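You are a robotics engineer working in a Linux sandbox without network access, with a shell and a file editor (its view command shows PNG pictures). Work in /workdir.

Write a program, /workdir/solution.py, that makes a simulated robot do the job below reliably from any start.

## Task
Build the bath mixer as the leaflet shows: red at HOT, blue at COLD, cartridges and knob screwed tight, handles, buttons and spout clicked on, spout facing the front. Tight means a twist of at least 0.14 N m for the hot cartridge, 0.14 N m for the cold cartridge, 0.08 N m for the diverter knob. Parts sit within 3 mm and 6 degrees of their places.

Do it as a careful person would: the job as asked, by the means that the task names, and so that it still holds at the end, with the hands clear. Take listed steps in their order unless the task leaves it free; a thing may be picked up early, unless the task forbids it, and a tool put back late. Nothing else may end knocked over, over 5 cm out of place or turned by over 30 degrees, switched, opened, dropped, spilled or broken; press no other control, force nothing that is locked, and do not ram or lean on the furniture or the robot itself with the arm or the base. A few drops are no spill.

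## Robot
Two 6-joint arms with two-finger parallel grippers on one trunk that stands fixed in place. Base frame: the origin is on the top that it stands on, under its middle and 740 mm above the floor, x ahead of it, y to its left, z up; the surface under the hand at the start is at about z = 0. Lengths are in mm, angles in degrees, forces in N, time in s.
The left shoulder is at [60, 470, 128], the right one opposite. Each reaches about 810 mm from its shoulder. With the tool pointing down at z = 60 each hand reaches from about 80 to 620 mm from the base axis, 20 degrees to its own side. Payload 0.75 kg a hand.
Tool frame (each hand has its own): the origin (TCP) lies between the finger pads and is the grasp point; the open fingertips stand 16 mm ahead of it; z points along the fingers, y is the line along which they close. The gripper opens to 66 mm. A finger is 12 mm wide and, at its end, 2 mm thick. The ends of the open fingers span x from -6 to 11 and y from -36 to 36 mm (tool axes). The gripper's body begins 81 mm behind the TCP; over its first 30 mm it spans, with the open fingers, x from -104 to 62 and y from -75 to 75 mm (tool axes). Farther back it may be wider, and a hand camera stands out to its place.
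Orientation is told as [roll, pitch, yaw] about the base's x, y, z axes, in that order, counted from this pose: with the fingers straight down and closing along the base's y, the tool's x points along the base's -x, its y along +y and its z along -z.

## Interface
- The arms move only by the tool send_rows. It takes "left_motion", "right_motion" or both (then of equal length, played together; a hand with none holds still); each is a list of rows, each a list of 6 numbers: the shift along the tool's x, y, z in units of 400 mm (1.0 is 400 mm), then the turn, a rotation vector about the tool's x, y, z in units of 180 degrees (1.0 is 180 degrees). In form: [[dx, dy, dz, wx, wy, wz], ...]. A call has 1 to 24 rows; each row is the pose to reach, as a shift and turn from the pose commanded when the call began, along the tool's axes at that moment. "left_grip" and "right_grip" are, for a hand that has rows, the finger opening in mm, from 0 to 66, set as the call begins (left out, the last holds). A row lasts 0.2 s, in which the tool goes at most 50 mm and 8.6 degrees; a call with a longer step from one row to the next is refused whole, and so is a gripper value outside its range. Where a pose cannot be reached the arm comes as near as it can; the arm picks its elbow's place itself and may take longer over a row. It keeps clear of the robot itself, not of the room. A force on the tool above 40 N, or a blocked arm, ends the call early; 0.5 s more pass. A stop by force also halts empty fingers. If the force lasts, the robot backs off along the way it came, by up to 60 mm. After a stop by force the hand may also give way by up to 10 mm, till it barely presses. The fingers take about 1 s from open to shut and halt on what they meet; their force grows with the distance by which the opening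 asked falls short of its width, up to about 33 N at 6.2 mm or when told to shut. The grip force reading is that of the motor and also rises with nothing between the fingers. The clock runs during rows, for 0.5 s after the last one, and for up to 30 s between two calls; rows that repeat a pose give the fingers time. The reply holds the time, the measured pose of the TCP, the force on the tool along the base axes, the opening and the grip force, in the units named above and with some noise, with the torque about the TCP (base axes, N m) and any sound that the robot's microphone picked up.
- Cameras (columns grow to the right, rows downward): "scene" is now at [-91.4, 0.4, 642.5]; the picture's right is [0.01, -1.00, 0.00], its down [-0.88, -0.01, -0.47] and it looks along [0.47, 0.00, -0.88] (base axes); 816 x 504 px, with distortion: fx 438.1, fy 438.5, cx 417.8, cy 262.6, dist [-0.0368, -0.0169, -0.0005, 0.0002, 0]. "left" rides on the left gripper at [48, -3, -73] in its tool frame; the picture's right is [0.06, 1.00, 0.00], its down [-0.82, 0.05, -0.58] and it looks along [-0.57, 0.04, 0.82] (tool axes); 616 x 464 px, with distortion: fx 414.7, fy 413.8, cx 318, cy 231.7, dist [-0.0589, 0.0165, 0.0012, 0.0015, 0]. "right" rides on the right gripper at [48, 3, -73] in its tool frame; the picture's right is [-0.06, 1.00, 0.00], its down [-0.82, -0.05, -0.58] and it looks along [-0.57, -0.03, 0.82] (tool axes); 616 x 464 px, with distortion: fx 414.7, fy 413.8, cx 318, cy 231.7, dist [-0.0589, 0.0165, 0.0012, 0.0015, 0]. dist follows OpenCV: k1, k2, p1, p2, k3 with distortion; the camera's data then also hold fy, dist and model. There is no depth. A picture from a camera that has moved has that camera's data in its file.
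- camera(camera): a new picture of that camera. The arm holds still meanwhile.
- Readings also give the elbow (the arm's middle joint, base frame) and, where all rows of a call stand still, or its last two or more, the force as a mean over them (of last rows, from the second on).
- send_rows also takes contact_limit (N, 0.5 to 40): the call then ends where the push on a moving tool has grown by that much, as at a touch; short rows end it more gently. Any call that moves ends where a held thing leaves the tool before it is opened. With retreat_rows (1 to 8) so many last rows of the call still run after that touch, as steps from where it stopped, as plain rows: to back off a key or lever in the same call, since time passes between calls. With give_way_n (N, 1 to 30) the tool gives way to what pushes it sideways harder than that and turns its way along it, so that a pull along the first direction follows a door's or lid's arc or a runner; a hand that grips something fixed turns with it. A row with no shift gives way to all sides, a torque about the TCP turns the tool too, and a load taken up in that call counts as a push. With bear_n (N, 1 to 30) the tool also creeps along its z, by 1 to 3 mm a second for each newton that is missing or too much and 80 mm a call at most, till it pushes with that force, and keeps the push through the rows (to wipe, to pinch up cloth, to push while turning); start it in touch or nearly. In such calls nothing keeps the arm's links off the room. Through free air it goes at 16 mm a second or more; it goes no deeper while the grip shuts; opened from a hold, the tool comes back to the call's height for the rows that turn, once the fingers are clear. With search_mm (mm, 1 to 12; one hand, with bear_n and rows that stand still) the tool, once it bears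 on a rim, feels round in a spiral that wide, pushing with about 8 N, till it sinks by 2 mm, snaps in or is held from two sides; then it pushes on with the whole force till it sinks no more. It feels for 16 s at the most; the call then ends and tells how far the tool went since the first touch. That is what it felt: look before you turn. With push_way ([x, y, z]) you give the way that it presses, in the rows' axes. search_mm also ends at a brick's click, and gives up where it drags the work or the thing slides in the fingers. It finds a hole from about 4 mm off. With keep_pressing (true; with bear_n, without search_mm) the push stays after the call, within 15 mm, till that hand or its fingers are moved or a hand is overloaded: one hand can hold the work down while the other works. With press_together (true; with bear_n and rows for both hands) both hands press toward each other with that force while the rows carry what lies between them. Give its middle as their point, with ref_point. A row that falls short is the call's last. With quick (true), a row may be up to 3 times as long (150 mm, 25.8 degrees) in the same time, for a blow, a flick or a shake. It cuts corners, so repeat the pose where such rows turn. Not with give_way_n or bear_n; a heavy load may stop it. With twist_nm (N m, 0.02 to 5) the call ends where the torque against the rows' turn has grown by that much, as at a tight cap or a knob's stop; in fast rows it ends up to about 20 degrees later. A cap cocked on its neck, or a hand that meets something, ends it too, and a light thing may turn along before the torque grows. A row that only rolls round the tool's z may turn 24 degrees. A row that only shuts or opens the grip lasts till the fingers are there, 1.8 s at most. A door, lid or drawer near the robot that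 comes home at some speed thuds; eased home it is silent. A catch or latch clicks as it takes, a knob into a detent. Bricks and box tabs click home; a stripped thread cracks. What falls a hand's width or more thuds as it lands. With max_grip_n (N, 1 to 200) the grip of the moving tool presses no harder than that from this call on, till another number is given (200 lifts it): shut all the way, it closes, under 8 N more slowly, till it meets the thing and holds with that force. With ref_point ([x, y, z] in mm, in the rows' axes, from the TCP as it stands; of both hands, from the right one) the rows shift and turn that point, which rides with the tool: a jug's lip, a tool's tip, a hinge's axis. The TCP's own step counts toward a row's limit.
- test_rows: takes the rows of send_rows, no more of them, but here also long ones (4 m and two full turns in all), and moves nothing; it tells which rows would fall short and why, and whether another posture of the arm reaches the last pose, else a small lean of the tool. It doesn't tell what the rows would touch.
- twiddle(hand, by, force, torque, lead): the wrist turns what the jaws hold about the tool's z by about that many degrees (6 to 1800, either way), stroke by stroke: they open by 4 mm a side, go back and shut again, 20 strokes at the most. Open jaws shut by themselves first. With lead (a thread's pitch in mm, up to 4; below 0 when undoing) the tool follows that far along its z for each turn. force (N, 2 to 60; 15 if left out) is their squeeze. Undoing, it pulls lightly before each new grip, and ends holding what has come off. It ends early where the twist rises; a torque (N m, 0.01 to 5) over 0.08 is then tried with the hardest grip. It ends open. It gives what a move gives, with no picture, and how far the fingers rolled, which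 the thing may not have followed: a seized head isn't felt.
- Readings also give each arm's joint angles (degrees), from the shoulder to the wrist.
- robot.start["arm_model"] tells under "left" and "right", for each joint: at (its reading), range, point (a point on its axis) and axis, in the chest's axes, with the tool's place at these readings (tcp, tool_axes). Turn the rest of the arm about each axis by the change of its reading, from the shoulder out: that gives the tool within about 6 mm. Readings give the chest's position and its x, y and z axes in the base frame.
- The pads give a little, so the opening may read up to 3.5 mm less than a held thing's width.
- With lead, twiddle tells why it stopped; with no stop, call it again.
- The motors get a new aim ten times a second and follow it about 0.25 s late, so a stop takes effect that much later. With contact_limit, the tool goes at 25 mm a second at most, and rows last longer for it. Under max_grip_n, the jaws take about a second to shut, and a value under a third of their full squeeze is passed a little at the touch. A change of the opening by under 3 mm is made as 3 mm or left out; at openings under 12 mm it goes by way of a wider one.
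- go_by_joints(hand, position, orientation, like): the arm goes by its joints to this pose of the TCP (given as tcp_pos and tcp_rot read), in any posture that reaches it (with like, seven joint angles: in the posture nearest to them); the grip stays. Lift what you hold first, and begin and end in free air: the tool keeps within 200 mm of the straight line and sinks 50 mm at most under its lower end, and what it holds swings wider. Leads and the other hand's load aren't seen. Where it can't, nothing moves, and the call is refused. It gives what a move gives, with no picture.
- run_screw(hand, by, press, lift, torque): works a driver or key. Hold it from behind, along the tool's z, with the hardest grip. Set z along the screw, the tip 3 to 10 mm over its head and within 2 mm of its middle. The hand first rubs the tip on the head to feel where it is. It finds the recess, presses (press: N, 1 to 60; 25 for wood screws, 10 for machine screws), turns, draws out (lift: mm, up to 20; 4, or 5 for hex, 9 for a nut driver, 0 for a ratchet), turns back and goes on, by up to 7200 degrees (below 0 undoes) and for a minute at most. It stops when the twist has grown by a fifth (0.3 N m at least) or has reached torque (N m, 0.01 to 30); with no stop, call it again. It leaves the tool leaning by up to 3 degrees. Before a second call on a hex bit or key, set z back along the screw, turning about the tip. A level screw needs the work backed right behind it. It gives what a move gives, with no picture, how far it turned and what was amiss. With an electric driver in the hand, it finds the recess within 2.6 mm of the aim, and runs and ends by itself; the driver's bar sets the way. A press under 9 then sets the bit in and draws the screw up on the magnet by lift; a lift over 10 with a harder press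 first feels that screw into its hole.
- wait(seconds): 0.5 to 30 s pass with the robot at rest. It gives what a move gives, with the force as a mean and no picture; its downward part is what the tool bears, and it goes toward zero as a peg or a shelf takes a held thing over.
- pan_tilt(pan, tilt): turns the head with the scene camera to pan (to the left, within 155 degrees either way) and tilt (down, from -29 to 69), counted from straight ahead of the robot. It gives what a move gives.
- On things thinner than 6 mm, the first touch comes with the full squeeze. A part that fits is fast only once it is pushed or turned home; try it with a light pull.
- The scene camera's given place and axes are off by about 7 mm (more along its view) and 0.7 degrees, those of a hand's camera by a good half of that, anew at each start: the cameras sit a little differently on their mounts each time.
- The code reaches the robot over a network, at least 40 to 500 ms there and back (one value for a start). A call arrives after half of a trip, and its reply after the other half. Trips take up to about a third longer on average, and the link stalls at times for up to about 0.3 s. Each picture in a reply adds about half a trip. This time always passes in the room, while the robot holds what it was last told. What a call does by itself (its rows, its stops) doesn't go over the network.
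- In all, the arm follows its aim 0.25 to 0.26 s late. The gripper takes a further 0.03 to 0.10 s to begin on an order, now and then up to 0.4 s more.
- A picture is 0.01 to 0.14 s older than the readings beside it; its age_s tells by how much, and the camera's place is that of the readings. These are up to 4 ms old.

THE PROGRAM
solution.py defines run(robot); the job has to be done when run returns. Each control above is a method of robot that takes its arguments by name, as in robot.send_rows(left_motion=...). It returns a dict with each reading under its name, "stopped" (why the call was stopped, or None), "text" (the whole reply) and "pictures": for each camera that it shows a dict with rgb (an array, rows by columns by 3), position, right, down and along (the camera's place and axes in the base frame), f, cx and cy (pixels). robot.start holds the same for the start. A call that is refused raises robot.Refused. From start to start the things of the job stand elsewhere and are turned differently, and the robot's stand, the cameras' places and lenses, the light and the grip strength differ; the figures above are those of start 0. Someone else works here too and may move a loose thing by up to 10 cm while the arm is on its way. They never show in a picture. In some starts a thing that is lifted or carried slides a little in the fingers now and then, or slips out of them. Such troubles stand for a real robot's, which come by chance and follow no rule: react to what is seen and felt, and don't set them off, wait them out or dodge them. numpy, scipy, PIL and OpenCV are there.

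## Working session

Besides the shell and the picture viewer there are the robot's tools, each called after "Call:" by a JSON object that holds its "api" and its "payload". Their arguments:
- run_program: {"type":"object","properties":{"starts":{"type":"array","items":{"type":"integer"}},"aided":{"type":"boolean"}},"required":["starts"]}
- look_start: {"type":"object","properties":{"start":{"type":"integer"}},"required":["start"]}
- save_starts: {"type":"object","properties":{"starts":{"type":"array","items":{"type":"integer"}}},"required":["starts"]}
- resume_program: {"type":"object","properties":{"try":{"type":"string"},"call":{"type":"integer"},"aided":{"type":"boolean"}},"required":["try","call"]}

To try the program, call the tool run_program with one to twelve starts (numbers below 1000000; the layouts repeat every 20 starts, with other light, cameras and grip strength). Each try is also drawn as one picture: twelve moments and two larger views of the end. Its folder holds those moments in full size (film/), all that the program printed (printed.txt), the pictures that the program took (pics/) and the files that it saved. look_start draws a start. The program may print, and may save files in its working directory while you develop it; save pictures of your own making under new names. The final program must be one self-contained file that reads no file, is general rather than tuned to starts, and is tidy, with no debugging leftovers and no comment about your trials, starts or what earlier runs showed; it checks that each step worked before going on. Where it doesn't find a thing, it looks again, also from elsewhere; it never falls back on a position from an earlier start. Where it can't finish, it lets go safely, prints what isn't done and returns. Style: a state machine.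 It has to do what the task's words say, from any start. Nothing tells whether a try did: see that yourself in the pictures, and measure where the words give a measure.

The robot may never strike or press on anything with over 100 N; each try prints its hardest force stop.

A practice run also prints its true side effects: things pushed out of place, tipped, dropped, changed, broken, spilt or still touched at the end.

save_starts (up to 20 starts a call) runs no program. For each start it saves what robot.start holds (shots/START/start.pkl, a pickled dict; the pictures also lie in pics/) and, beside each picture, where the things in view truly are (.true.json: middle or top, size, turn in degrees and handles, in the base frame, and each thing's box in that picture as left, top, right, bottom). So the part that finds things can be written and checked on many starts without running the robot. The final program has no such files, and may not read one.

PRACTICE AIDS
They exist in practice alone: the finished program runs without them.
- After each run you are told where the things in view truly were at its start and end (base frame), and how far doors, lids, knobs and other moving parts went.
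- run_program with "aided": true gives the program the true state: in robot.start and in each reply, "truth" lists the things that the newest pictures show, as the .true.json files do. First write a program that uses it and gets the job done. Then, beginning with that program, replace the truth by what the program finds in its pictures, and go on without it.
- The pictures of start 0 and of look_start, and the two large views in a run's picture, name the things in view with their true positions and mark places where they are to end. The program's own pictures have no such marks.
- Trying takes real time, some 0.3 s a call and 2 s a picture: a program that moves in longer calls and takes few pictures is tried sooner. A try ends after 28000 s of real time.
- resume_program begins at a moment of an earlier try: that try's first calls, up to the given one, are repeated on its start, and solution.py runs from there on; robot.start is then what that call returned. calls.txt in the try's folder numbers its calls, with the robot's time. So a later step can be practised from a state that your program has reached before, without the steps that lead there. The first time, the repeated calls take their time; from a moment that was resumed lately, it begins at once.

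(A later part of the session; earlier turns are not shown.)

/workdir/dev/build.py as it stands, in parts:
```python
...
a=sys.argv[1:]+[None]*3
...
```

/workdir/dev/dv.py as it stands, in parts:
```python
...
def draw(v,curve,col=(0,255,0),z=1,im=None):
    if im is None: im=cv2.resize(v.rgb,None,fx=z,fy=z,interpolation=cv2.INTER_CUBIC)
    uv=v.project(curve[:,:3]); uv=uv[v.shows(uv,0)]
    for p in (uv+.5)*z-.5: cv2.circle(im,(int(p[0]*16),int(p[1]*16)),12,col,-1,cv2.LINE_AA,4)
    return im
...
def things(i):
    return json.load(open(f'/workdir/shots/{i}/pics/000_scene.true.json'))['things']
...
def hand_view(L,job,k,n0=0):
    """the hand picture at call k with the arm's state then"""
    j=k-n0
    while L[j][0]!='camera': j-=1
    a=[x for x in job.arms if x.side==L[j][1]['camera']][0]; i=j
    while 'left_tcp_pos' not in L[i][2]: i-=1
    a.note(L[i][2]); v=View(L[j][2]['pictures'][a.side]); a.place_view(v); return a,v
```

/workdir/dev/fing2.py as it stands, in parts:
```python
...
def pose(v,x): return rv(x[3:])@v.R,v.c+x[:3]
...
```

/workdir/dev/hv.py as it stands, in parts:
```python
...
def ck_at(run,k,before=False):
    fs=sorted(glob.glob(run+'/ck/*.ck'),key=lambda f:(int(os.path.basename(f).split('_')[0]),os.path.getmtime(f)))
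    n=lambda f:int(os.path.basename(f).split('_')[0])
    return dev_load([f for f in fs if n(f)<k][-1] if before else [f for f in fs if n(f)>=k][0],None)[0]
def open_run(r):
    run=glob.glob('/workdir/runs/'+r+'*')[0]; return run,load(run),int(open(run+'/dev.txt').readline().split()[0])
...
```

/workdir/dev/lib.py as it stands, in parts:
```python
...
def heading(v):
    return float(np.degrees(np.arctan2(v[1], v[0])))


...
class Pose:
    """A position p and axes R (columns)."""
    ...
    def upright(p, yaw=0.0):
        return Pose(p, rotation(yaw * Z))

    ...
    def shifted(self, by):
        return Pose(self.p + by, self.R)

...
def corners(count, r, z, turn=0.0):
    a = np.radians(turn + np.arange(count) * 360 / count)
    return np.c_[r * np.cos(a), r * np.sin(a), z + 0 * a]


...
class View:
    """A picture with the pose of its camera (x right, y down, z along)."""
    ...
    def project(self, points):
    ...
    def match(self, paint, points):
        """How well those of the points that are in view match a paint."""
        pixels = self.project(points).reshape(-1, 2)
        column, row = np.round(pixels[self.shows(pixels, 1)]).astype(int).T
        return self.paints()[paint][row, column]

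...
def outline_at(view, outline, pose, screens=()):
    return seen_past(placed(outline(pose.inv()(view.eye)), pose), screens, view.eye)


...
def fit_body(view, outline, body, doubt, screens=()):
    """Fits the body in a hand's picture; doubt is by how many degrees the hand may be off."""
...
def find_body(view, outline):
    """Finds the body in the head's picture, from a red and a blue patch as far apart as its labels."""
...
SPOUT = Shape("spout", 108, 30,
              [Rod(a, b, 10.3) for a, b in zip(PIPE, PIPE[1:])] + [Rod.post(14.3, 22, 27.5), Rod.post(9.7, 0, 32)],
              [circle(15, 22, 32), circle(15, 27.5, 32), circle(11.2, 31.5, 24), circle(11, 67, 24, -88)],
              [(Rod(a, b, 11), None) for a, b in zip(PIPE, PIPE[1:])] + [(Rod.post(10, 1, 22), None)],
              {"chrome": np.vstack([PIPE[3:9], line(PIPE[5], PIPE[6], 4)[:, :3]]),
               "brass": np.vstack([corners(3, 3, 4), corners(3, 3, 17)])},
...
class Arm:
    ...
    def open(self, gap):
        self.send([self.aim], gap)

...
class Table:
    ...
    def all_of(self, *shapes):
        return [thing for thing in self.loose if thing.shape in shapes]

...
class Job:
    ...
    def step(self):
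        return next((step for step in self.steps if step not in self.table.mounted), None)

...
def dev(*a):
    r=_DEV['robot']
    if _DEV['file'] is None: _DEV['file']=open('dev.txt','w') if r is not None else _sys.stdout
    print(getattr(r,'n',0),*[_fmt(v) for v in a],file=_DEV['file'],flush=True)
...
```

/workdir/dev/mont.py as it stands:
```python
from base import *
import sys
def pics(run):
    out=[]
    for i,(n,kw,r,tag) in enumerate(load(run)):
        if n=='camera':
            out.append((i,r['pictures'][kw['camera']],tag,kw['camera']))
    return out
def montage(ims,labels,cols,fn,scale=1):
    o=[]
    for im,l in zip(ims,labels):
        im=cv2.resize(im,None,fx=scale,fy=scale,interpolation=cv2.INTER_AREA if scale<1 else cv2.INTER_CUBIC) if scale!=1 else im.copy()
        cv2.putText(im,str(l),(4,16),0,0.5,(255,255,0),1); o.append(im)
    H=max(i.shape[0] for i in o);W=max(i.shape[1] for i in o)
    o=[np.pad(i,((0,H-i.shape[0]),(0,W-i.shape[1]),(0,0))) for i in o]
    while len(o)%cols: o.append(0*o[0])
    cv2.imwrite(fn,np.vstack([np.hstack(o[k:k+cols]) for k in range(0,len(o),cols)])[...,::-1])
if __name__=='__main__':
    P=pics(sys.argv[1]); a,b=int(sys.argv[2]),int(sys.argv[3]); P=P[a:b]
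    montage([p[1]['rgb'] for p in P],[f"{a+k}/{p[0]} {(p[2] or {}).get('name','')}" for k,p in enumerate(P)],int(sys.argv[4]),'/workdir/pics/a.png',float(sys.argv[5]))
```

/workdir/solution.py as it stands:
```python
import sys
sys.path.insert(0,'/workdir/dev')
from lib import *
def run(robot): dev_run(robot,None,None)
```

```bash
cd /workdir/dev; sed -n 290,540p src/70_job.py; cat devhooks.py build.py hv.py
```

```text
    # ---- the states

    def survey(self):
        for view in self.head_views():
            leaflet = find_leaflet(view)
            self.table.leaflet = leaflet_solids(leaflet) if leaflet else []
            return State.CALIBRATE
        raise Trouble("the mixer body is not in sight", State.SURVEY)

    def calibrate(self):
        body = self.table.body
        for arm in self.arms:
            arm.sightings = []
            out = (body.p - arm.chain.shoulder) * [1, 1, 0]
            radius = min(norm(out) - 70, 460)
            for back, height, turn, doubt in ((0, 200, 0, 5), (120, 170, 15, 2)):
                place = arm.chain.shoulder * [1, 1, 0] + unit(out) * (radius - back) + height * Z
                self.travel(arm, Pose(place, rotation((heading(out) + turn) * Z) @ DOWN))
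                fit = fit_body(arm.look(), self.table.assembly_outline, body, doubt)
                #D dev('calibrate', fit.pose.p - body.p, fit.support, fit.count)
                if fit.support < 0.45:
                    raise Trouble("the hand camera does not find the body", State.SURVEY)
                arm.calibrate(fit, body)
        return State.SEARCH

    def search(self):
        if not all(arm.sightings for arm in self.arms):
            return State.SURVEY
        for count, view in enumerate(self.head_views()):
            self.table.confirm(view)
            self.table.survey(view)
            #D dev_table(self)
            enough = self.held is not None or self.candidates()
            if enough and (count >= 2 or not any(self.table.missing(shape) for shape in STOCK)):
                break
        self.feel_held()
        return State.CHOOSE if self.held is not None or self.candidates() else State.SCOUT

    def scout(self):
        for arm in self.arms:
            out = heading(self.table.body.p - arm.chain.shoulder)
            inward = -np.sign(arm.chain.shoulder[1])
            for turn, radius in ((0, 440), (22, 330), (-22, 440), (-48, 340), (0, 220)):
                bearing = rotation((out + turn * inward) * Z)
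                self.travel(arm, Pose(arm.chain.shoulder * [1, 1, 0] + bearing @ [radius, 0, 210], bearing @ DOWN))
                self.table.survey(arm.look(), [self.step.shape])
                #D dev_table(self)
                if self.candidates():
                    return State.CHOOSE
        self.table.refuted, self.table.spilt = [], True
        self.troubles += 3
        raise Trouble("the part is not in sight", State.SEARCH)

    def choose(self):
        step = self.step
        if step is None:
            return State.FINISH
        if self.held is not None:
            self.plan_for_held()
            return State.CARRY
        if not self.candidates():
            return State.SEARCH
        self.plan_for(self.candidates()[0])
        return State.APPROACH

    def plan_for(self, thing):
        plan = self.planner.mounting(self.step, thing)
        if plan is None:
            self.forget(thing)
            raise Trouble("no hand can take the part", State.SEARCH)
        self.plan = plan
        #D dev_plan(self)

    def plan_for_held(self):
        arm, thing, step, grip = self.arm, self.thing, self.step, self.held.inv()
        wanted = thing.colour != -step.colour or not step.colour
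        plan = self.planner.fitting(arm, thing, grip, step) if wanted and thing.pose.tilt < 20 else None
        plan = plan or self.planner.relay(arm, thing, grip, self.planner.finishes(step, thing, False))
        if plan is None:
            raise Trouble("no place for the part in the hand", State.SEARCH)
        self.plan = plan
        #D dev_plan(self)

    def forget(self, thing):
        self.table.loose.remove(thing)
        self.table.refuted.append(thing)

    def approach(self):
        arm, thing = self.arm, self.thing
        hover = backed_off(arm, thing, thing.pose @ self.plan.grip)
        self.travel(arm, aloft(arm, hover, hover.p[2] + 45))
        arm.open(opening(thing.shape))
        view = arm.look()
        if not self.table.update(view, thing, 22):
            self.forget(thing)
            raise Trouble("the part is not where it was", State.SEARCH)
        if thing not in self.candidates()[:1]:
            return State.CHOOSE
        self.plan_for(thing)
        return State.GRASP if self.arm is arm else State.APPROACH

    def grasp(self):
        arm, thing, grip = self.arm, self.thing, self.plan.grip
        self.travel(arm, backed_off(arm, thing, thing.pose @ grip))
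        if not self.table.update(arm.look(), thing, 6):
            raise Trouble("the part is not under the hand", State.APPROACH)
        if thing not in self.candidates():
            return State.CHOOSE
        lift = self.planner.lift(thing)
        self.take(thing, grip)
        arm.move(arm.tool.shifted(lift * Z), 12)
        self.sight_held(-0.05)
        return State.CARRY

    def carry(self):
        slid = self.plan.grip @ self.held
        if (norm(slid.p) > 3.5 or norm(rotation_vector(slid.R)) > 5
                or self.plan.step is self.step and self.thing.colour == -self.step.colour != 0):
            self.plan_for_held()
        arm, plan = self.arm, self.plan
        height = (plan.step.over - plan.step.rest if plan.step else 8) + HOVER
        self.travel(arm, aloft(arm, plan.target.shifted(height * Z) @ self.held.inv(), 0))
        return State.INSERT if plan.step else State.SET_DOWN

    def set_down(self):
        target = self.plan.target
        self.sight_held()
        self.lower(target.shifted(-1.5 * Z) @ self.held.inv(), 1.5)
        self.thing.moves += 1
        self.let_go(Pose((self.arm.tool @ self.held).p * [1, 1, 0] + target.p * Z, target.R))
        return State.CHOOSE if self.troubles <= MOST_TROUBLES else State.FINISH

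    def insert(self):
        arm, step = self.arm, self.plan.step
        depth, self.fast, arm.sounds = step.entry - step.rest, False, ""
        for _ in range(3):
            tool = self.sight_target()
            above = tool.shifted((step.over + HOVER - step.rest) * Z)
            if norm((above.p - arm.tool.p)[:2]) < 4 and norm(rotation_vector(above.R @ arm.tool.R.T)) < 3:
                break
            if not arm.reaches(above) or not arm.reaches(tool):
                raise Trouble("the place is out of reach in this grip", State.CHOOSE)
            arm.settle(above, 1.5, 4, 2)
        self.lower(tool, depth)
        for last in (False, True):
            tool = self.sight_target()
            short = arm.tool.p[2] - tool.p[2]
            #D dev('inserted', arm.tool.p - tool.p, arm.sounds)
            if short < 2.6 or self.clicked() or last and short < depth - 8:
                break
            if last:
                arm.relax()
                arm.move(arm.tool.shifted(self.clearance() * Z), 10)
                raise Trouble(f"the part stopped {short:.0f} mm short", State.INSERT)
            arm.seek()
            #D dev_reply(arm)
            self.lower(tool)
        if step is NESTING:
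            self.let_go(self.plan.target.shifted((step.home - step.rest) * Z))
            return State.CHOOSE
        return State.SCREW if step.twist else State.PRESS if step.clicks else State.CHECK

    def screw(self):
        arm, step, shape = self.arm, self.step, self.step.shape
        start, turned, frictions = self.plan.target @ self.plan.grip, 0.0, []
        arm.relax()
        arm.shut(SCREW_GRIP)
        while turned < (step.rest - step.home) / step.pitch * 360 + 700 and arm.gap > shape.width - 5:
            before = arm.q[5]
            free = arm.roll(140 - arm.aim[5], twist_nm=0.12)
            turned += arm.q[5] - before
            #D dev('stroke', turned, arm.twist, arm.tool.p - start.p, arm.gap, arm.reply['stopped'] and 'stopped')
            if free:
                frictions.append(arm.twist)
            elif self.tighten(float(np.clip(np.median(frictions or [0]), 0, 0.08))):
                self.fast = True
                break
            sunk = min(turned / 360 * step.pitch, self.plan.target.p[2] - step.home)
            back = shape.period * ((arm.q[5] + 165) // shape.period)
            self.regrip(start.shifted(-(sunk + 0.5) * Z), arm.q[5] - back)
        self.plan.target = Pose.upright(self.plan.target.p, (arm.tool @ self.held).yaw)
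        return State.CHECK

    def press(self):
        self.press_down()
        return State.CHECK

    def push(self):
        arm, thing = self.arm, self.thing
        gap, height = thing.shape.crown
        arm.open(gap)
        self.lower(thing.pose.shifted((height - thing.shape.tips) * Z) @ self.plan.grip, 0)
        self.press_down()
        return State.CHECK

    def check(self):
        arm, step, thing, shape = self.arm, self.step, self.thing, self.step.shape
        self.let_go(self.plan.target)
        view = arm.look()
        view.screens = thing.solids
        body = self.sight_body(view)
        home = Pose.upright(body([*step.at, step.home]), thing.pose.yaw)
        seen = sight_on_body(view, step, home, self.table.assembly())
        #D dev('check', seen and seen.pose.p - home.p, seen and wrap(seen.pose.yaw - body.yaw, shape.period or 1), seen and seen.support, seen and seen.score, seen and seen.redness, self.fast)
        if seen is None:
            self.table.loose.remove(thing)
            self.table.spilt = True
            raise Trouble("the part is not on the body", State.SEARCH)
        thing.pose = self.plan.target = seen.pose
        aside, high = norm((seen.pose.p - home.p)[:2]), seen.pose.p[2] - home.p[2]
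        askew = abs(wrap(seen.pose.yaw - body.yaw, shape.period)) if step.clicks and shape.period else 0
        if aside > 2.6 or askew > 5 or high > max(step.entry - step.home - 2, 3):
            raise Trouble(f"the part is {aside:.0f} mm aside, {high:.0f} mm high, {askew:.0f} degrees askew",
                          State.CHOOSE)
        if step.twist and (high > 3 or not self.fast):
            self.take(thing, self.plan.grip)
            raise Trouble("the part is not screwed home", State.SCREW)
        if not self.fast and (step.clicks or high > 2.6):
            raise Trouble("the part is not pressed home", State.PUSH if shape.crown else State.CHOOSE)
        self.table.loose.remove(thing)
        self.table.mounted[step] = Thing(shape, Pose.upright([*step.at, step.home], seen.pose.yaw - body.yaw))
        self.troubles = 0
        print(f"{step.name}: mounted")
        return State.CHOOSE

    def finish(self):
        if self.held is not None:
            self.arm.move(self.arm.tool.shifted(self.planner.lift(self.thing) * Z), 10)
            self.plan = self.planner.relay(self.arm, self.thing, self.held.inv()) or self.plan
            return State.CARRY if self.plan.step in (None, NESTING) else State.END
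        for arm in self.arms:
            self.park(arm)
        return State.END


def sight_on_body(view, step, home, screens):
    """The part of a step where it has been let go, at its home or above it; None if it is not there."""
    rises = np.arange(0, step.entry - step.home + 3, 3) if step.shape is not SEAT else np.arange(18, 28, 3)
    reach, shift = (6, (4, 4, 1)) if step.shape is COLLAR else (2, (0.7, 0.7, 4))
    seen = fit_thing(view, step.shape, [home.shifted(rise * Z) for rise in rises], reach, screens, shift)
    if seen.support > 0.55 if step.shape is SEAT else seen.support > 0.4:
        return seen
    bore = home(corners(12, 6, PORT_TOP - step.home - 2))
    return Thing(SEAT, home) if step.shape is SEAT and np.sum(view.match("black", bore)) > 9 else None


def run(robot):
    Job(robot).run()
import pickle as _pk, os as _os, json as _json, sys as _sys
_DEV={'robot':None,'file':None}
def _fmt(v):
    if isinstance(v,(float,np.floating)): return '%.2f'%v if abs(v)<3 else '%.1f'%v
    if isinstance(v,(np.ndarray,list)): return '['+' '.join('%.1f'%x for x in np.ravel(v))+']'
    return str(v)
def dev(*a):
    r=_DEV['robot']
    if _DEV['file'] is None: _DEV['file']=open('dev.txt','w') if r is not None else _sys.stdout
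    print(getattr(r,'n',0),*[_fmt(v) for v in a],file=_DEV['file'],flush=True)
def dev_reply(arm):
    r=arm.reply; dev('reply t',r['time_s'],r[arm.side+'_wrist_force'],arm.gap,' | '.join(l[:110] for l in r['text'].split('\n') if not l.startswith(('left_','right_','time_s','chest','head')) and 'allow a turn' not in l))
def dev_table(job):
    dev('table',job.table.body.p,' '.join('%s%d(%.0f,%.0f%s)'%(t.shape.name.split()[-1][:3],100*t.score,*t.pose.p[:2],',T%.0f'%t.pose.tilt if t.pose.tilt>10 else '') for t in job.table.loose),'MISSING',*[s.name for s in STOCK if job.table.missing(s)])
def dev_plan(job):
    plan=job.plan; dev('plan',plan.arm.side,plan.step and plan.step.name,plan.cost,plan.thing.pose.p,plan.target.p,plan.arm.joints(plan.thing.pose@plan.grip).round(),plan.arm.joints(plan.target@plan.grip).round(),'lean',angle_between(plan.grip.R[:,2],-Z))
class _P(_pk.Pickler):
    def persistent_id(s,o):
        if o is _DEV['robot']: return 'robot'
        if isinstance(o,Shape): return o.name
        if isinstance(o,Step): return 'step '+o.name
def dev_state(job,state):
    r=_DEV['robot']
    if r is None: return state
    dev('--',state.name,job.step.name if job.step else '','t',max(a.reply['time_s'] for a in job.arms))
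    _os.makedirs('ck',exist_ok=True); _P(open('ck/%d_%s.ck'%(r.n,state.name),'wb')).dump((job.__dict__,state.name))
    return state
def dev_load(path,robot):
    steps=LEAFLET+[NESTING]
    class U(_pk.Unpickler):
        def persistent_load(s,k):
            if k=='robot': return robot
            if k.startswith('step '): return [t for t in steps if t.name==k[5:]][0]
            return [h for h in STOCK if h.name==k][0]
    d,state=U(open(path,'rb')).load(); job=Job.__new__(Job); job.__dict__.update(d); _upgrade(job); return job,State[state]
def dev_run(robot,resume=None,until=None):
    from base import Log
    robot=_DEV['robot']=Log(robot)
    if resume:
        job,state=dev_load(resume,robot); robot.n=int(_os.path.basename(resume).split('_')[0])
    else: job,state=Job(robot),State.SURVEY
    if until: job.steps=job.steps[:until]
    import builtins
    globals()['print']=lambda *a,**k:(builtins.print(*a,**k),None if k else dev('PRINT',*a))
    job.run(state)

def _upgrade(job):
    d=job.__dict__; d.pop('step',None); d.pop('thing',None); d.setdefault('fast',False)
    t=job.table.__dict__
    if 'carried' not in t:
        t.update(carried=[],refuted=[],spilt=False)
        if job.plan: job.plan.step=job.step if job.plan.final else None
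        if job.held is not None: job.table.loose.remove(job.thing); job.table.carried=[job.thing]
    for a in job.arms: a.__dict__.setdefault('sounds',''); a.__dict__.setdefault('push',0)
"""build.py            -> lib.py
build.py final      -> self-contained solution.py
build.py dev [checkpoint|-] [until] -> solution.py stub running lib with dev hooks
build.py eN.py      -> stub + experiment"""
import glob,sys,os,re
d=os.path.dirname(os.path.abspath(__file__))
src='\n\n'.join(open(f).read() for f in sorted(glob.glob(d+'/src/*.py')))
open(d+'/lib.py','w').write(src.replace('#D ','')+'\n\n'+open(d+'/devhooks.py').read())
head="import sys\nsys.path.insert(0,'/workdir/dev')\nfrom lib import *\n"
a=sys.argv[1:]+[None]*3
if a[0]=='final': open(d+'/../solution.py','w').write(re.sub(r'^ *#D .*\n','',src,flags=re.M))
elif a[0]=='dev':
    ck=None
    if a[1] and a[1]!='-': r,n=a[1].split(':'); ck=sorted(glob.glob(f'/workdir/runs/{r}*/ck/{n}*.ck'),key=os.path.getmtime)[0]; print(ck)
    open(d+'/../solution.py','w').write(head+f"def run(robot): dev_run(robot,{ck!r},{a[2]})\n")
elif a[0]: open(d+'/../solution.py','w').write(head+open(d+'/'+a[0]).read())
"""hv.py run call[,call..] [zoom] [crop]: hand pictures with the held/handled thing's outline as in the next checkpoint"""
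from dv import *
import lib,glob,sys,os
lib._DEV['file']=open('/dev/null','w')
def ck_at(run,k,before=False):
    fs=sorted(glob.glob(run+'/ck/*.ck'),key=lambda f:(int(os.path.basename(f).split('_')[0]),os.path.getmtime(f)))
    n=lambda f:int(os.path.basename(f).split('_')[0])
    return dev_load([f for f in fs if n(f)<k][-1] if before else [f for f in fs if n(f)>=k][0],None)[0]
def open_run(r):
    run=glob.glob('/workdir/runs/'+r+'*')[0]; return run,load(run),int(open(run+'/dev.txt').readline().split()[0])
if __name__=='__main__':
    run,L,n0=open_run(sys.argv[1]); ks=[int(k) for k in sys.argv[2].split(',')]; z=float(sys.argv[3]) if len(sys.argv)>3 else 1
    c=[int(int(v)*z) for v in sys.argv[4].split(',')] if len(sys.argv)>4 else [0,0,9999,9999]; ims=[]
    for k in ks:
        job=ck_at(run,k); a,v=hand_view(L,job,k,n0); pose=a.tool@job.held if job.held is not None else job.thing.pose
        v.rgb=((v.rgb/255.)**.75*255).astype(np.uint8)
        ims.append(draw(v,outline_at(v,job.thing.shape.outline,pose),z=z)[c[1]:c[3],c[0]:c[2]])
    montage(ims,ks,int(sys.argv[5]) if len(sys.argv)>5 else 2,'/workdir/pics/a.png',1)
```

```bash
cd /workdir/dev; ls ../runs | tail -8; sed -n 1,75p ../runs/024_start25/dev.txt | cut -c1-220; cat cp.py dv.py | head -90
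```

```text
019_start13
020_start13
021_start13
022_start13
023_start13
024_start21
024_start25
024_start28
0 -- SURVEY hot valve seat t 0.00
4 head [326.5 47.9 0.2] -0.01 0.63 550
4 -- CALIBRATE hot valve seat t 9.2
7 calibrate [-17.2 -4.7 2.8] 0.80 390
9 calibrate [-1.0 -1.7 0.9] 0.79 502
14 calibrate [-0.5 -10.3 -0.5] 0.88 523
16 calibrate [0.2 1.1 -0.1] 0.83 439
16 -- SEARCH hot valve seat t 43.1
20 head [326.6 48.0 -0.0] 0.01 0.65 550
20 table [326.5 47.9 0.0] blo82(410,-175) blo67(377,409) shr91(113,92) col86(318,-305) but78(374,334) but78(375,379) kno78(168,-220) sea76(222,536) sea75(176,147) shr72(470,151) car59(376,429) car59(378,484) han53(82,225
20 -- CHOOSE hot valve seat t 52.2
20 plan left hot valve seat 10.4 [222.3 535.6 -0.2] [314.0 137.9 72.5] [25.0 -19.0 153.0 -3.0 46.0 -4.0] [-52.0 15.0 96.0 -3.0 69.0 -2.0] lean 0.00
20 -- APPROACH hot valve seat t 52.2
23 seen [-0.8 1.8 -1.0] -0.00 0.91 0.62 0.00
23 plan left hot valve seat 10.4 [221.5 537.4 -1.2] [314.0 137.9 72.5] [26.0 -19.0 153.0 -3.0 45.0 -4.0] [-52.0 15.0 96.0 -3.0 69.0 -2.0] lean 0.00
23 -- GRASP hot valve seat t 80.5
25 seen [0.1 -0.2 -0.1] -0.04 0.90 0.87 0.00
28 at grasp [0.3 0.1 -0.3]
30 grip 18.4 25.8
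32 held [-0.3 0.1 1.0] [-0.1 3.6 0.1] 0.79 0.72 0.79 0.00 18.4
32 -- CARRY hot valve seat t 90.8
35 -- INSERT hot valve seat t 98.8
36 held [0.2 -0.0 -0.4] [0.0 0.2 -0.0] 0.51 0.55 0.51 0.00 18.4
36 body [-0.2 -0.1 -0.3] 0.02 0.82 163
40 lined up [-1.2 0.0 1.8]
41 lowered [-0.2 -0.2 -0.1] 1.36 3.7
42 held [1.1 -0.1 -1.9] [-0.0 -1.0 0.0] 0.69 0.58 0.69 0.00 18.4
42 body [-0.2 -0.2 -0.3] 0.03 0.78 157
42 inserted [-1.0 1.2 1.7] 
42 -- CHECK hot valve seat t 103.4
46 body [0.4 0.4 -0.1] -0.05 0.83 196
46 check [-1.9 2.2 17.8] 0.10 0.60 0.60 0.00 False
46 PRINT hot valve seat: the part is 3 mm aside, 18 mm high, 0 degrees askew
46 -- CHOOSE hot valve seat t 106.5
46 plan left hot valve seat 10.4 [175.8 147.0 -0.2] [314.1 137.9 72.5] [-71.0 10.0 120.0 -3.0 50.0 5.0] [-52.0 15.0 96.0 -3.0 69.0 3.0] lean 0.00
46 -- APPROACH hot valve seat t 106.5
51 seen [-0.4 -0.7 -0.5] 0.00 0.88 0.36 0.00
51 plan left hot valve seat 10.4 [175.4 146.3 -0.7] [314.1 137.9 72.5] [-71.0 10.0 120.0 -3.0 50.0 4.0] [-52.0 15.0 96.0 -3.0 69.0 3.0] lean 0.00
51 -- GRASP hot valve seat t 114.7
53 seen [-0.2 -0.1 0.2] 0.01 0.90 0.72 0.00
56 at grasp [0.2 -0.3 1.3]
58 grip 18.4 26.4
60 held [-0.2 0.1 0.3] [-0.2 -0.2 -0.0] 0.74 0.76 0.74 0.00 18.4
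60 -- CARRY hot valve seat t 125.3
63 -- INSERT hot valve seat t 129.9
64 held [2.6 -1.7 5.7] [0.5 -1.7 0.2] 0.34 0.43 0.30 0.00 18.4
64 held [-3.4 0.0 10.7] [-0.3 -15.8 -0.5] 0.39 0.43 0.39 0.00 18.4
64 body [-0.1 -0.2 -0.3] 0.01 0.78 171
68 lined up [0.4 -1.5 1.1]
69 lowered [-0.3 -0.9 0.6] 2.11 5.9
70 lowered [-0.3 -0.9 0.5] 4.1 13.3
71 lowered [-0.2 -0.9 0.5] 6.1 13.6
72 lowered [-0.2 -0.9 0.5] 8.1 11.9
73 held [0.1 0.0 -0.1] [-0.0 -0.0 -0.0] 0.63 0.63 0.63 0.00 18.4
73 body [-0.3 -0.2 -0.4] -0.07 0.80 167
73 inserted [0.0 -0.7 0.6] 
73 -- CHECK hot valve seat t 137.2
77 body [0.1 0.3 -0.2] 0.02 0.82 203
77 check [0.0 0.0 0.0] -0.02 0.00 0.00 0.00 False
77 PRINT hot valve seat: mounted
77 -- CHOOSE cold valve seat t 140.2
77 PRINT cold valve seat: no hand can take the part
77 -- SEARCH cold valve seat t 140.2
81 head [326.5 47.9 0.1] -0.01 0.63 550
81 table [326.3 47.8 -0.0] blo82(410,-175) blo67(377,409) shr91(113,92) col86(318,-305) but78(374,334) but78(375,379) kno78(168,-220) shr72(470,151) car59(376,429) car59(378,484) han53(82,225) han52(291,327) spo44(408,-1
81 -- CHOOSE cold valve seat t 152.5
81 PRINT cold valve seat: no hand can take the part
81 -- SEARCH cold valve seat t 152.5
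83 head [326.6 48.0 0.0] 0.00 0.63 550
83 table [326.3 47.8 -0.0] blo82(410,-175) blo67(377,409) shr91(113,92) col86(318,-305) but78(374,334) but78(375,379) kno78(168,-220) shr72(470,151) car59(376,429) car59(378,484) han53(82,225) han52(291,327) spo44(408,-1
83 -- CHOOSE cold valve seat t 152.5
83 PRINT cold valve seat: no hand can take the part
83 -- SEARCH cold valve seat t 152.5
85 head [323.0 47.3 -11.3] 13.2 0.26 550
87 head [327.1 51.2 -0.8] -0.13 0.66 551
"""cp.py run calls cols scale [crop] [gamma]: montage of the pictures at these call numbers"""
from mont import *
import glob
run=glob.glob('/workdir/runs/'+sys.argv[1]+'*')[0]; L=load(run,False)
n0=int(open(run+'/dev.txt').readline().split()[0])
ks=[int(k) for k in sys.argv[2].split(',')]
crop=[int(v) for v in sys.argv[5].split(',')] if len(sys.argv)>5 else [0,0,2000,2000]
g=float(sys.argv[6]) if len(sys.argv)>6 else 1
ims=[]
for k in ks:
    j=k-n0
    while L[j][0]!='camera': j-=1
    im=cv2.imdecode(np.frombuffer(list(L[j][2]['pictures'].values())[0]['rgb'],np.uint8),1)
    ims.append(((im[crop[1]:crop[3],crop[0]:crop[2]]/255.)**g*255).astype(np.uint8))
montage(ims,ks,int(sys.argv[3]),'/workdir/pics/a.png',float(sys.argv[4]))
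from lib import *
import pickle, json, time
from base import load
from mont import montage
np.set_printoptions(suppress=True,linewidth=200,precision=2)
class Fake:
    def __init__(s,st): s.start=st
def replay(run):
    """yields (index, arm, view, tag, truth) with the arm's state at each hand picture"""
    L=load(run); st=L[0][2]; arms={h:Arm(Fake(st),h) for h in('left','right')}
    for i,(n,kw,r,tag) in enumerate(L):
        if 'left_tcp_pos' in r:
            for a in arms.values(): a.note(r)
        if n=='camera' and kw['camera']!='scene':
            a=arms[kw['camera']]; v=View(r['pictures'][a.side]); a.place_view(v)
            yield i,a,v,tag or {},r.get('truth')
def draw(v,curve,col=(0,255,0),z=1,im=None):
    if im is None: im=cv2.resize(v.rgb,None,fx=z,fy=z,interpolation=cv2.INTER_CUBIC)
    uv=v.project(curve[:,:3]); uv=uv[v.shows(uv,0)]
    for p in (uv+.5)*z-.5: cv2.circle(im,(int(p[0]*16),int(p[1]*16)),12,col,-1,cv2.LINE_AA,4)
    return im
def truth_of(i):
    return json.load(open(f'/workdir/shots/{i}/pics/000_scene.true.json'))
def run_truth(run):
    out={}
    for n,kw,r,tag in load(run,False):
        for t in r.get('truth') or []:
            if not any(o['name']==t['name'] and norm(np.subtract(o['centre'],t['centre']))<15 for o in out.values()): out[len(out)]=t
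    return list(out.values())
def true_body(run):
    p=find_body(View([r for n,kw,r,t in load(run) if 'scene' in (r.get('pictures') or {})][-1 if 0 else 0]['pictures']['scene'])).pose.p
    return Pose([round((p[0]-20)/50)*50+20,round(p[1]/50)*50,0])
def things(i):
    return json.load(open(f'/workdir/shots/{i}/pics/000_scene.true.json'))['things']
def scene(i):
    return View(pickle.load(open(f'/workdir/shots/{i}/start.pkl','rb'))['pictures']['scene'])
def ortho(v,origin,ex,ey,x0,x1,y0,y1,s=9,gamma=.8):
    xs=np.arange(x0*s,x1*s)/s; ys=np.arange(y1*s,y0*s,-1)/s
    P=origin+xs[None,:,None]*ex+ys[:,None,None]*ey
    im=cv2.remap(((v.rgb/255.)**gamma*255).astype(np.uint8),v.project(P).astype(np.float32),None,cv2.INTER_CUBIC)
    step=5 if s>5 else 10
    for x in range(x0,x1):
        for y in range(y0,y1):
            if x%step==0 and y%step==0: cv2.drawMarker(im,(int((x-x0)*s),int((y1-y)*s)),(0,0,255) if x%(2*step) or y%(2*step) else (255,0,255),cv2.MARKER_CROSS,5)
            if x==x0 and y%(2*step)==0: cv2.putText(im,str(y),(0,int((y1-y)*s)+4),0,.4,(0,0,0))
            if y==y0 and x%(2*step)==0: cv2.putText(im,str(x),(int((x-x0)*s)-6,im.shape[0]-2),0,.4,(0,0,0))
    return im
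def hand_view(L,job,k,n0=0):
    """the hand picture at call k with the arm's state then"""
    j=k-n0
    while L[j][0]!='camera': j-=1
    a=[x for x in job.arms if x.side==L[j][1]['camera']][0]; i=j
    while 'left_tcp_pos' not in L[i][2]: i-=1
    a.note(L[i][2]); v=View(L[j][2]['pictures'][a.side]); a.place_view(v); return a,v
```

```bash
cd /workdir/dev; cat > t21.py <<'E'
from hv import *
import re
ims=[];lab=[]
for r in sys.argv[1:]:
    run,L,n0=open_run(r)
    for l in open(run+'/dev.txt'):
        m=re.match(r'(\d+) -- CHECK (\w+) valve',l)
        if m:
            k=int(m[1])+4
            job=ck_at(run,int(m[1])); a,v=hand_view(L,job,k,n0)
            c=job.table.body([*job.step.at,78]); u=v.project(c).astype(int)
            im=((v.rgb/255.)**.6*255).astype(np.uint8)[max(u[1]-70,0):u[1]+70,u[0]-70:u[0]+70]
            ims.append(cv2.resize(im,(350,350),interpolation=cv2.INTER_CUBIC)); lab.append(r[-2:]+':%d'%k)
montage(ims,lab,4,'/workdir/pics/a.png',1)
E
python3 build.py; python3 t21.py 024_start21 024_start25 024_start28 020_start13
```

```text
(no output)
```

View /workdir/pics/a.png

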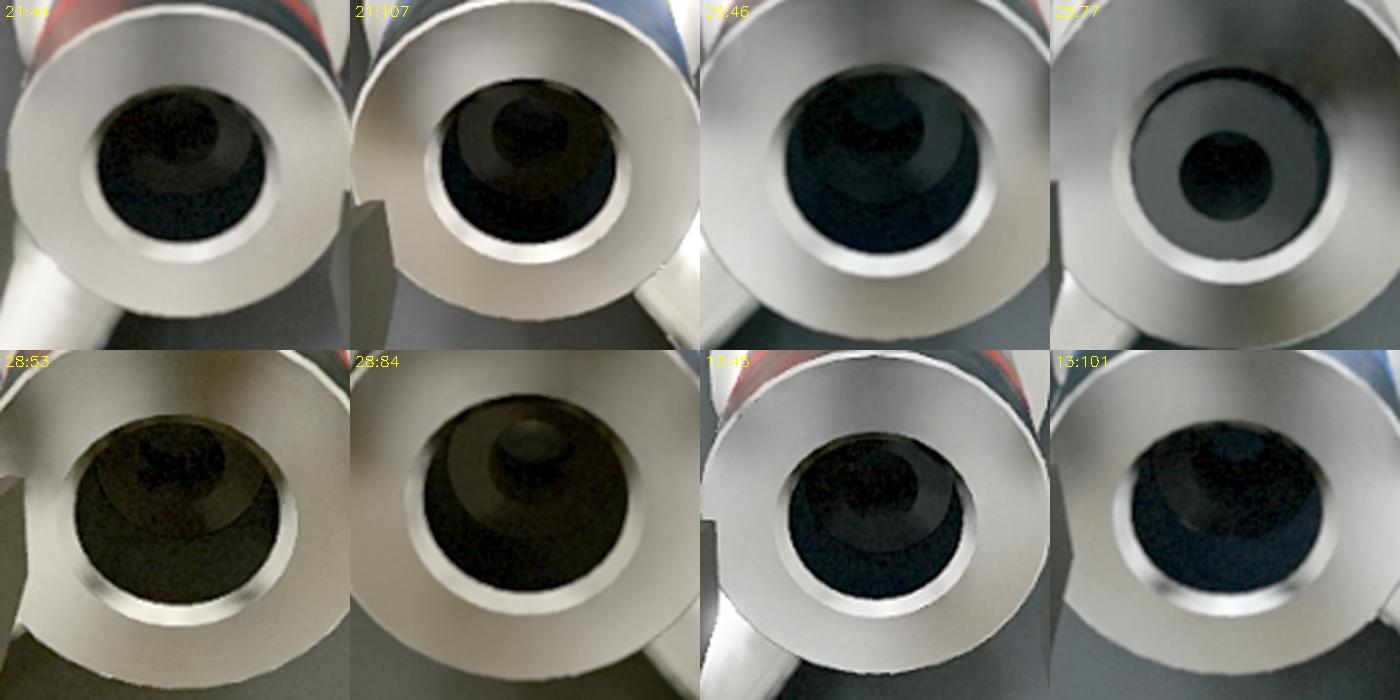

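```bash
cd /workdir/runs; for r in 024_start21 024_start25 024_start28; do echo $r; ls -l --time-style=full-iso $r/ck | awk '{print $7}' | sort | sed -n '2p;$p'; done; cd ../dev; cat > t22.py <<'E'
from hv import *
import re
ims=[];lab=[]
for r in sys.argv[1:]:
    run,L,n0=open_run(r)
    for l in open(run+'/dev.txt'):
        m=re.match(r'(\d+) -- (CHECK collar|INSERT \w+ valve|INSERT collar)',l)
        if m:
            k=int(m[1])+(4 if 'CHECK' in l else 1)
            job=ck_at(run,int(m[1])); a,v=hand_view(L,job,k,n0)
            c=job.table.body([*job.step.at,78]); u=v.project(c).astype(int)
            im=((v.rgb/255.)**.6*255).astype(np.uint8)[max(u[1]-70,0):u[1]+70,u[0]-70:u[0]+70]
            ims.append(cv2.resize(im,(280,280),interpolation=cv2.INTER_CUBIC)); lab.append(r[-2:]+':%d'%k)
montage(ims,lab,4,'/workdir/pics/a.png',1)
E
python3 t22.py 024_start21 024_start28
```

```text
024_start21
07:18:55.267569766
07:50:24.115899595
024_start25
07:18:56.712797199
07:23:38.449104558
024_start28
07:18:56.563461507
07:37:59.140190456
```

View /workdir/pics/a.png

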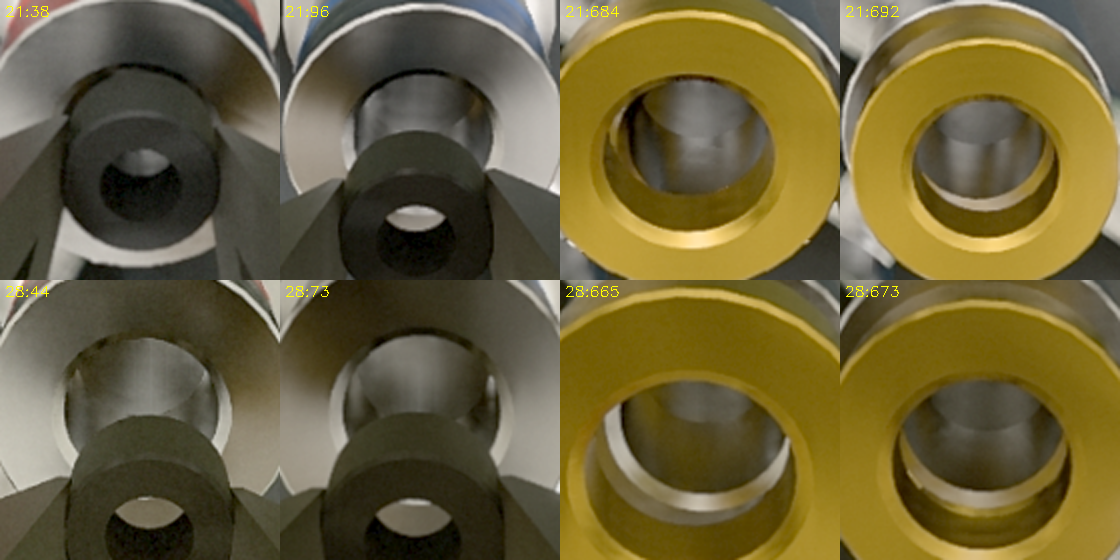

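```bash
cd /workdir/dev; cat > t21b.py <<'E'
from hv import *
import re
for r in sys.argv[1:]:
    run,L,n0=open_run(r)
    for l in open(run+'/dev.txt'):
        m=re.match(r'(\d+) -- (CHECK|INSERT) (\w+) valve',l)
        if m:
            k=int(m[1])+(4 if m[2]=='CHECK' else 1)
            job=ck_at(run,int(m[1])); a,v=hand_view(L,job,k,n0)
            body=fit_body(v,job.table.assembly_outline,job.table.body,1).pose
            top=Pose.upright(body([*job.step.at,78]),heading(body([*job.step.at,78])-v.eye))
            ring=corners(24,13.5,0); far=top(ring[ring[:,0]>4])
            print(r,m[2],k,v.match('black',top(corners(12,6,-2))).mean().round(2),v.match('black',far).round(1))
E
python3 t21b.py 024_start21 024_start25 024_start28 020_start13; grep -n "spo" ../runs/024_start21/dev.txt | grep table | tail -3 | cut -c1-200; cat t19.py
```

```text
024_start21 INSERT 38 0.97 [1. 1. 1. 1. 1.]
024_start21 CHECK 44 1.0 [0. 0. 0. 0. 0. 0. 0. 0. 0.]
024_start21 INSERT 96 0.79 [0. 1. 1. 1. 1. 0.]
024_start21 CHECK 107 1.0 [0. 0. 0. 0. 0. 0. 0. 0. 0.]
024_start25 INSERT 36 0.95 [1. 1. 1. 1. 1. 1.]
024_start25 CHECK 46 1.0 [0. 0. 0. 0. 0. 0. 0. 0. 0.]
024_start25 INSERT 64 0.98 [1. 1. 1. 1. 1. 1. 1.]
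024_start25 CHECK 77 0.88 [0.7 0.7 0.  0.  0.  0.  0.  0.  0. ]
024_start28 INSERT 44 0.68 [0. 0. 1. 1. 0. 0. 1. 1.]
024_start28 CHECK 53 1.0 [0. 0. 0. 0. 0. 0. 0. 0. 0.]
024_start28 INSERT 73 0.77 [0.  0.2 1.  1.  0.  1.  1.  0. ]
024_start28 CHECK 84 1.0 [0. 0. 0. 0. 0. 0. 0. 0. 0.]
020_start13 INSERT 38 0.86 [1. 1. 1. 1. 1.]
020_start13 CHECK 45 1.0 [0. 0. 0. 0. 0. 0. 0. 0. 0.]
020_start13 INSERT 91 0.68 [1.  0.2 1.  1.  1.  1. ]
020_start13 CHECK 101 1.0 [0. 0. 0. 0. 0. 0. 0. 0. 0.]
520:785 table [373.0 -48.3 -0.0] blo88(435,-318) blo73(400,274) MISSING spout
521:787 table [373.0 -48.3 -0.0] blo88(435,-318) blo73(400,274) MISSING spout
525:791 table [373.0 -48.3 -0.0] blo88(435,-318) blo73(400,274) spo30(478,-444,T92) MISSING
from t17 import *
ims=[]
for r in('014_start13','008_start12','008_start5','008_start11'):
    P=[e[2]['pictures']['scene'] for e in load('/workdir/runs/'+r) if e[0]=='camera' and e[1]['camera']=='scene']
    v=View(P[0]); T=report(int(r.split('start')[1]),v); im=None
    b=[t for t in T.loose if t.shape is SPOUT_BLOCK][0]
    S=T.sight(v,SPOUT); print([(round(s.score,2),s.pose.p.round(),round(s.pose.yaw)) for s in S],b.pose.p,b.pose.yaw)
    for t in [b]+[t for t in T.loose if t.shape is SPOUT]+S*(r!='008_start5'): im=draw(v,outline_at(v,t.shape.outline,t.pose),(255,0,255) if t is b else (255,0,0),4,im)
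    u,w=(v.project(b.pose.p+40*Z)*4).astype(int); ims.append(im[max(w-260,0):w+240,u-220:u+260])
montage(ims,range(4),4,'/workdir/pics/a.png',1)
```

```bash
cd /workdir/dev; cat > t23.py <<'E'
from hv import *
ims=[]
for r,k in (('024_start21',22),('024_start25',20)):
    run,L,n0=open_run(r); job=ck_at(run,k)
    j=k
    while L[j][0]!='camera': j-=1
    v=View(L[j][2]['pictures']['scene']); fit=find_body(v,job.table.assembly_outline); v.pose=v.pose.shifted(job.table.body.p-fit.pose.p)
    t=job.table.all_of(SPOUT)[0]; print(t.pose.p,t.pose.yaw,t.pose.tilt,t.score,t.support)
    u=(v.project(t.middle)*4).astype(int)
    raw=cv2.resize(v.rgb,None,fx=4,fy=4,interpolation=cv2.INTER_CUBIC)
    ims+= [raw[u[1]-220:u[1]+220,u[0]-280:u[0]+280],draw(v,outline_at(v,SPOUT.outline,t.pose),z=4)[u[1]-220:u[1]+220,u[0]-280:u[0]+280]]
montage(ims,list('abcd'),2,'/workdir/pics/a.png',1)
for i in (1,5,7):
    for t in things(i):
        if 'spout' in t['name']: print(i,{k:v for k,v in t.items() if k!='box'})
E
python3 t23.py
```

```text
[ 479.8  -436.73   15.11] -49.36726192429734 92.21424575268097 0.3818582026463635 0.39622641509433965
[ 408.39 -165.49   15.21] 81.82385603921595 92.17922460574604 0.44999998807907104 0.5
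1 {'name': 'spout collar', 'centre': [220.0, -194.0, 6.0], 'size': [39.0, 39.0, 11.0], 'yaw': 45.0, 'tilt': 0, 'foot_top_z': [0.0, 11.0]}
1 {'name': 'bath spout', 'centre': [400.0, -443.0, 13.0], 'size': [30.0, 114.0, 113.0], 'yaw': 38.0, 'tilt': 93, 'foot_top_z': [-5.0, 32.0]}
1 {'name': 'spout block', 'centre': [428.0, -320.0, 36.0], 'size': [70.0, 130.0, 72.0], 'yaw': -90.0, 'tilt': 0, 'foot_top_z': [0.0, 73.0]}
5 {'name': 'spout collar', 'centre': [313.0, -304.0, 6.0], 'size': [39.0, 39.0, 11.0], 'yaw': 62.0, 'tilt': 0, 'foot_top_z': [0.0, 11.0]}
5 {'name': 'bath spout', 'centre': [448.0, -222.0, 13.0], 'size': [30.0, 114.0, 113.0], 'yaw': 94.0, 'tilt': 93, 'foot_top_z': [-5.0, 32.0]}
5 {'name': 'spout block', 'centre': [403.0, -172.0, 36.0], 'size': [70.0, 130.0, 72.0], 'yaw': -69.0, 'tilt': 0, 'foot_top_z': [0.0, 73.0]}
7 {'name': 'spout collar', 'centre': [229.0, -28.0, 6.0], 'size': [39.0, 39.0, 11.0], 'yaw': -65.0, 'tilt': 0, 'foot_top_z': [0.0, 11.0]}
7 {'name': 'bath spout', 'centre': [458.0, -449.0, 13.0], 'size': [30.0, 114.0, 113.0], 'yaw': 48.0, 'tilt': 93, 'foot_top_z': [-5.0, 32.0]}
7 {'name': 'spout block', 'centre': [458.0, -376.0, 36.0], 'size': [70.0, 130.0, 72.0], 'yaw': -122.0, 'tilt': 0, 'foot_top_z': [0.0, 73.0]}
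```

View /workdir/pics/a.png

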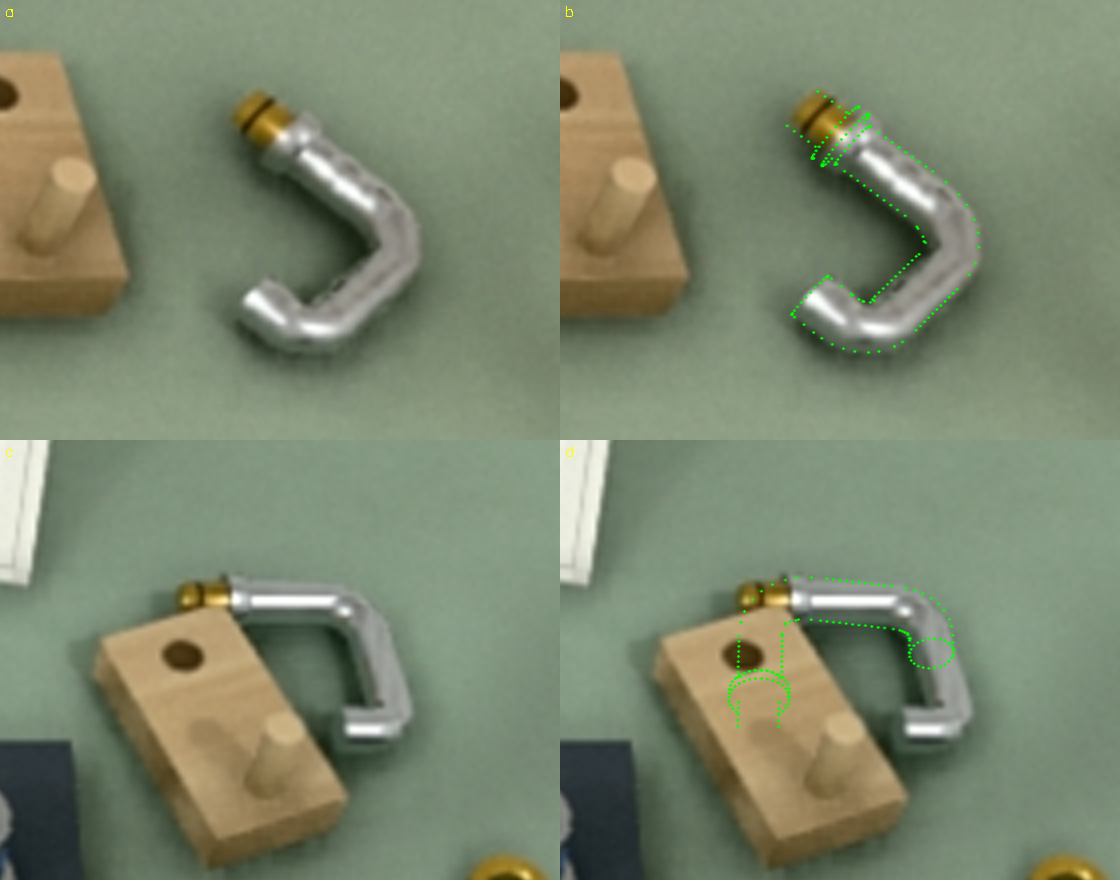

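```bash
cd /workdir/dev; grep -n "spout" ../runs/024_start21/dev.txt | sed -n 1,200p | awk -F: '$1>440' | cut -c1-150 | head -40; tail -22 ../runs/024_start28/dev.txt | cut -c1-160
```

```text
452:692 -- CHOOSE spout t 1097.6
453:692 plan right spout into its block 3.0 [479.8 -436.7 15.1] [476.9 -317.8 5.7] [-19.0 11.0 136.0 82.0 39.0 -129.0] [37.0 40.0 74.0 -37.0 95.0 -45.
454:692 -- APPROACH spout t 1097.6
456:698 PRINT spout: the part is not where it was
457:698 -- SEARCH spout t 1108.4
459:701 table [373.0 -48.3 -0.0] blo88(435,-318) blo73(400,274) MISSING spout
461:703 table [373.0 -48.3 -0.0] blo88(435,-318) blo73(400,274) MISSING spout
463:705 table [373.0 -48.3 -0.0] blo88(435,-318) blo73(400,274) MISSING spout
465:707 table [373.0 -48.3 -0.0] blo88(435,-318) blo73(400,274) MISSING spout
467:709 table [373.0 -48.3 -0.0] blo88(435,-318) blo73(400,274) MISSING spout
469:711 table [373.0 -48.3 -0.0] blo88(435,-318) blo73(400,274) MISSING spout
471:713 table [373.0 -48.3 -0.0] blo88(435,-318) blo73(400,274) MISSING spout
472:713 -- SCOUT spout t 1113.9
473:716 table [373.0 -48.3 -0.0] blo88(435,-318) blo73(400,274) MISSING spout
474:718 table [373.0 -48.3 -0.0] blo88(435,-318) blo73(400,274) MISSING spout
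475:720 table [373.0 -48.3 -0.0] blo88(435,-318) blo73(400,274) MISSING spout
476:722 table [373.0 -48.3 -0.0] blo88(435,-318) blo73(400,274) MISSING spout
477:724 table [373.0 -48.3 -0.0] blo88(435,-318) blo73(400,274) MISSING spout
478:729 table [373.0 -48.3 -0.0] blo88(435,-318) blo73(400,274) MISSING spout
479:731 table [373.0 -48.3 -0.0] blo88(435,-318) blo73(400,274) MISSING spout
480:733 table [373.0 -48.3 -0.0] blo88(435,-318) blo73(400,274) MISSING spout
481:735 table [373.0 -48.3 -0.0] blo88(435,-318) blo73(400,274) MISSING spout
482:737 table [373.0 -48.3 -0.0] blo88(435,-318) blo73(400,274) MISSING spout
483:737 PRINT spout: the part is not in sight
484:737 -- SEARCH spout t 1334.4
486:741 table [373.0 -48.3 -0.0] blo88(435,-318) blo73(400,274) MISSING spout
488:743 table [373.0 -48.3 -0.0] blo88(435,-318) blo73(400,274) MISSING spout
491:745 -- CHOOSE spout t 1346.5
492:745 plan right spout into its block 3.0 [479.5 -441.9 14.6] [476.9 -317.8 5.7] [-19.0 11.0 136.0 84.0 39.0 -130.0] [37.0 40.0 74.0 -37.0 95.0 -45.
493:745 -- APPROACH spout t 1346.5
495:748 PRINT spout: the part is not where it was
496:748 -- SEARCH spout t 1447.4
498:751 table [373.0 -48.3 -0.0] blo88(435,-318) blo73(400,274) MISSING spout
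500:753 table [373.0 -48.3 -0.0] blo88(435,-318) blo73(400,274) MISSING spout
502:755 table [373.0 -48.3 -0.0] blo88(435,-318) blo73(400,274) MISSING spout
504:757 table [373.0 -48.3 -0.0] blo88(435,-318) blo73(400,274) MISSING spout
506:759 table [373.0 -48.3 -0.0] blo88(435,-318) blo73(400,274) MISSING spout
508:761 table [373.0 -48.3 -0.0] blo88(435,-318) blo73(400,274) MISSING spout
510:763 table [373.0 -48.3 -0.0] blo88(435,-318) blo73(400,274) MISSING spout
511:763 -- SCOUT spout t 1452.9
695 held [0.2 0.1 -1.9] [-0.2 -0.7 0.2] 0.56 0.49 0.00 0.00 21.1
695 body [-0.3 -1.2 -0.6] -0.14 0.56 430
698 lined up [-0.7 0.9 -11.7]
699 lowered [-0.8 0.3 0.3] 1.84 1.30
700 held [0.7 0.0 -1.5] [-0.2 0.2 0.7] 0.58 0.48 0.00 0.00 21.1
700 body [-0.5 0.7 0.1] 0.05 0.71 263
700 inserted [0.2 -0.1 1.1] 
700 -- PRESS spout t 1225.9
701 press [0.6 -0.3 -1.4] [11.8 20.5 5.4] 21.1 
702 press [0.6 -0.3 -1.5] [10.0 17.4 7.4] 21.1 
703 press [0.2 -0.7 -1.5] [8.5 14.2 11.9] 21.1 
704 press [0.3 -0.6 -2.3] [5.1 10.9 14.9] 21.1 
705 press [0.2 -0.8 -2.4] [2.8 6.0 15.8] 21.2 
706 press [0.3 -0.6 -2.7] [3.2 5.6 20.9] 21.2 
707 press [0.5 -0.7 -3.4] [-3.7 -5.6 19.8] 21.4 heard: snap
707 -- CHECK spout t 1237.1
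711 body [1.0 -0.0 -0.4] -0.04 0.64 620
711 check [0.2 -0.0 -0.3] 0.23 0.81 0.40 0.00 True
711 PRINT spout: mounted
711 -- CHOOSE  t 1241.5
711 -- FINISH  t 1241.5
714 PRINT The mixer is built.
```

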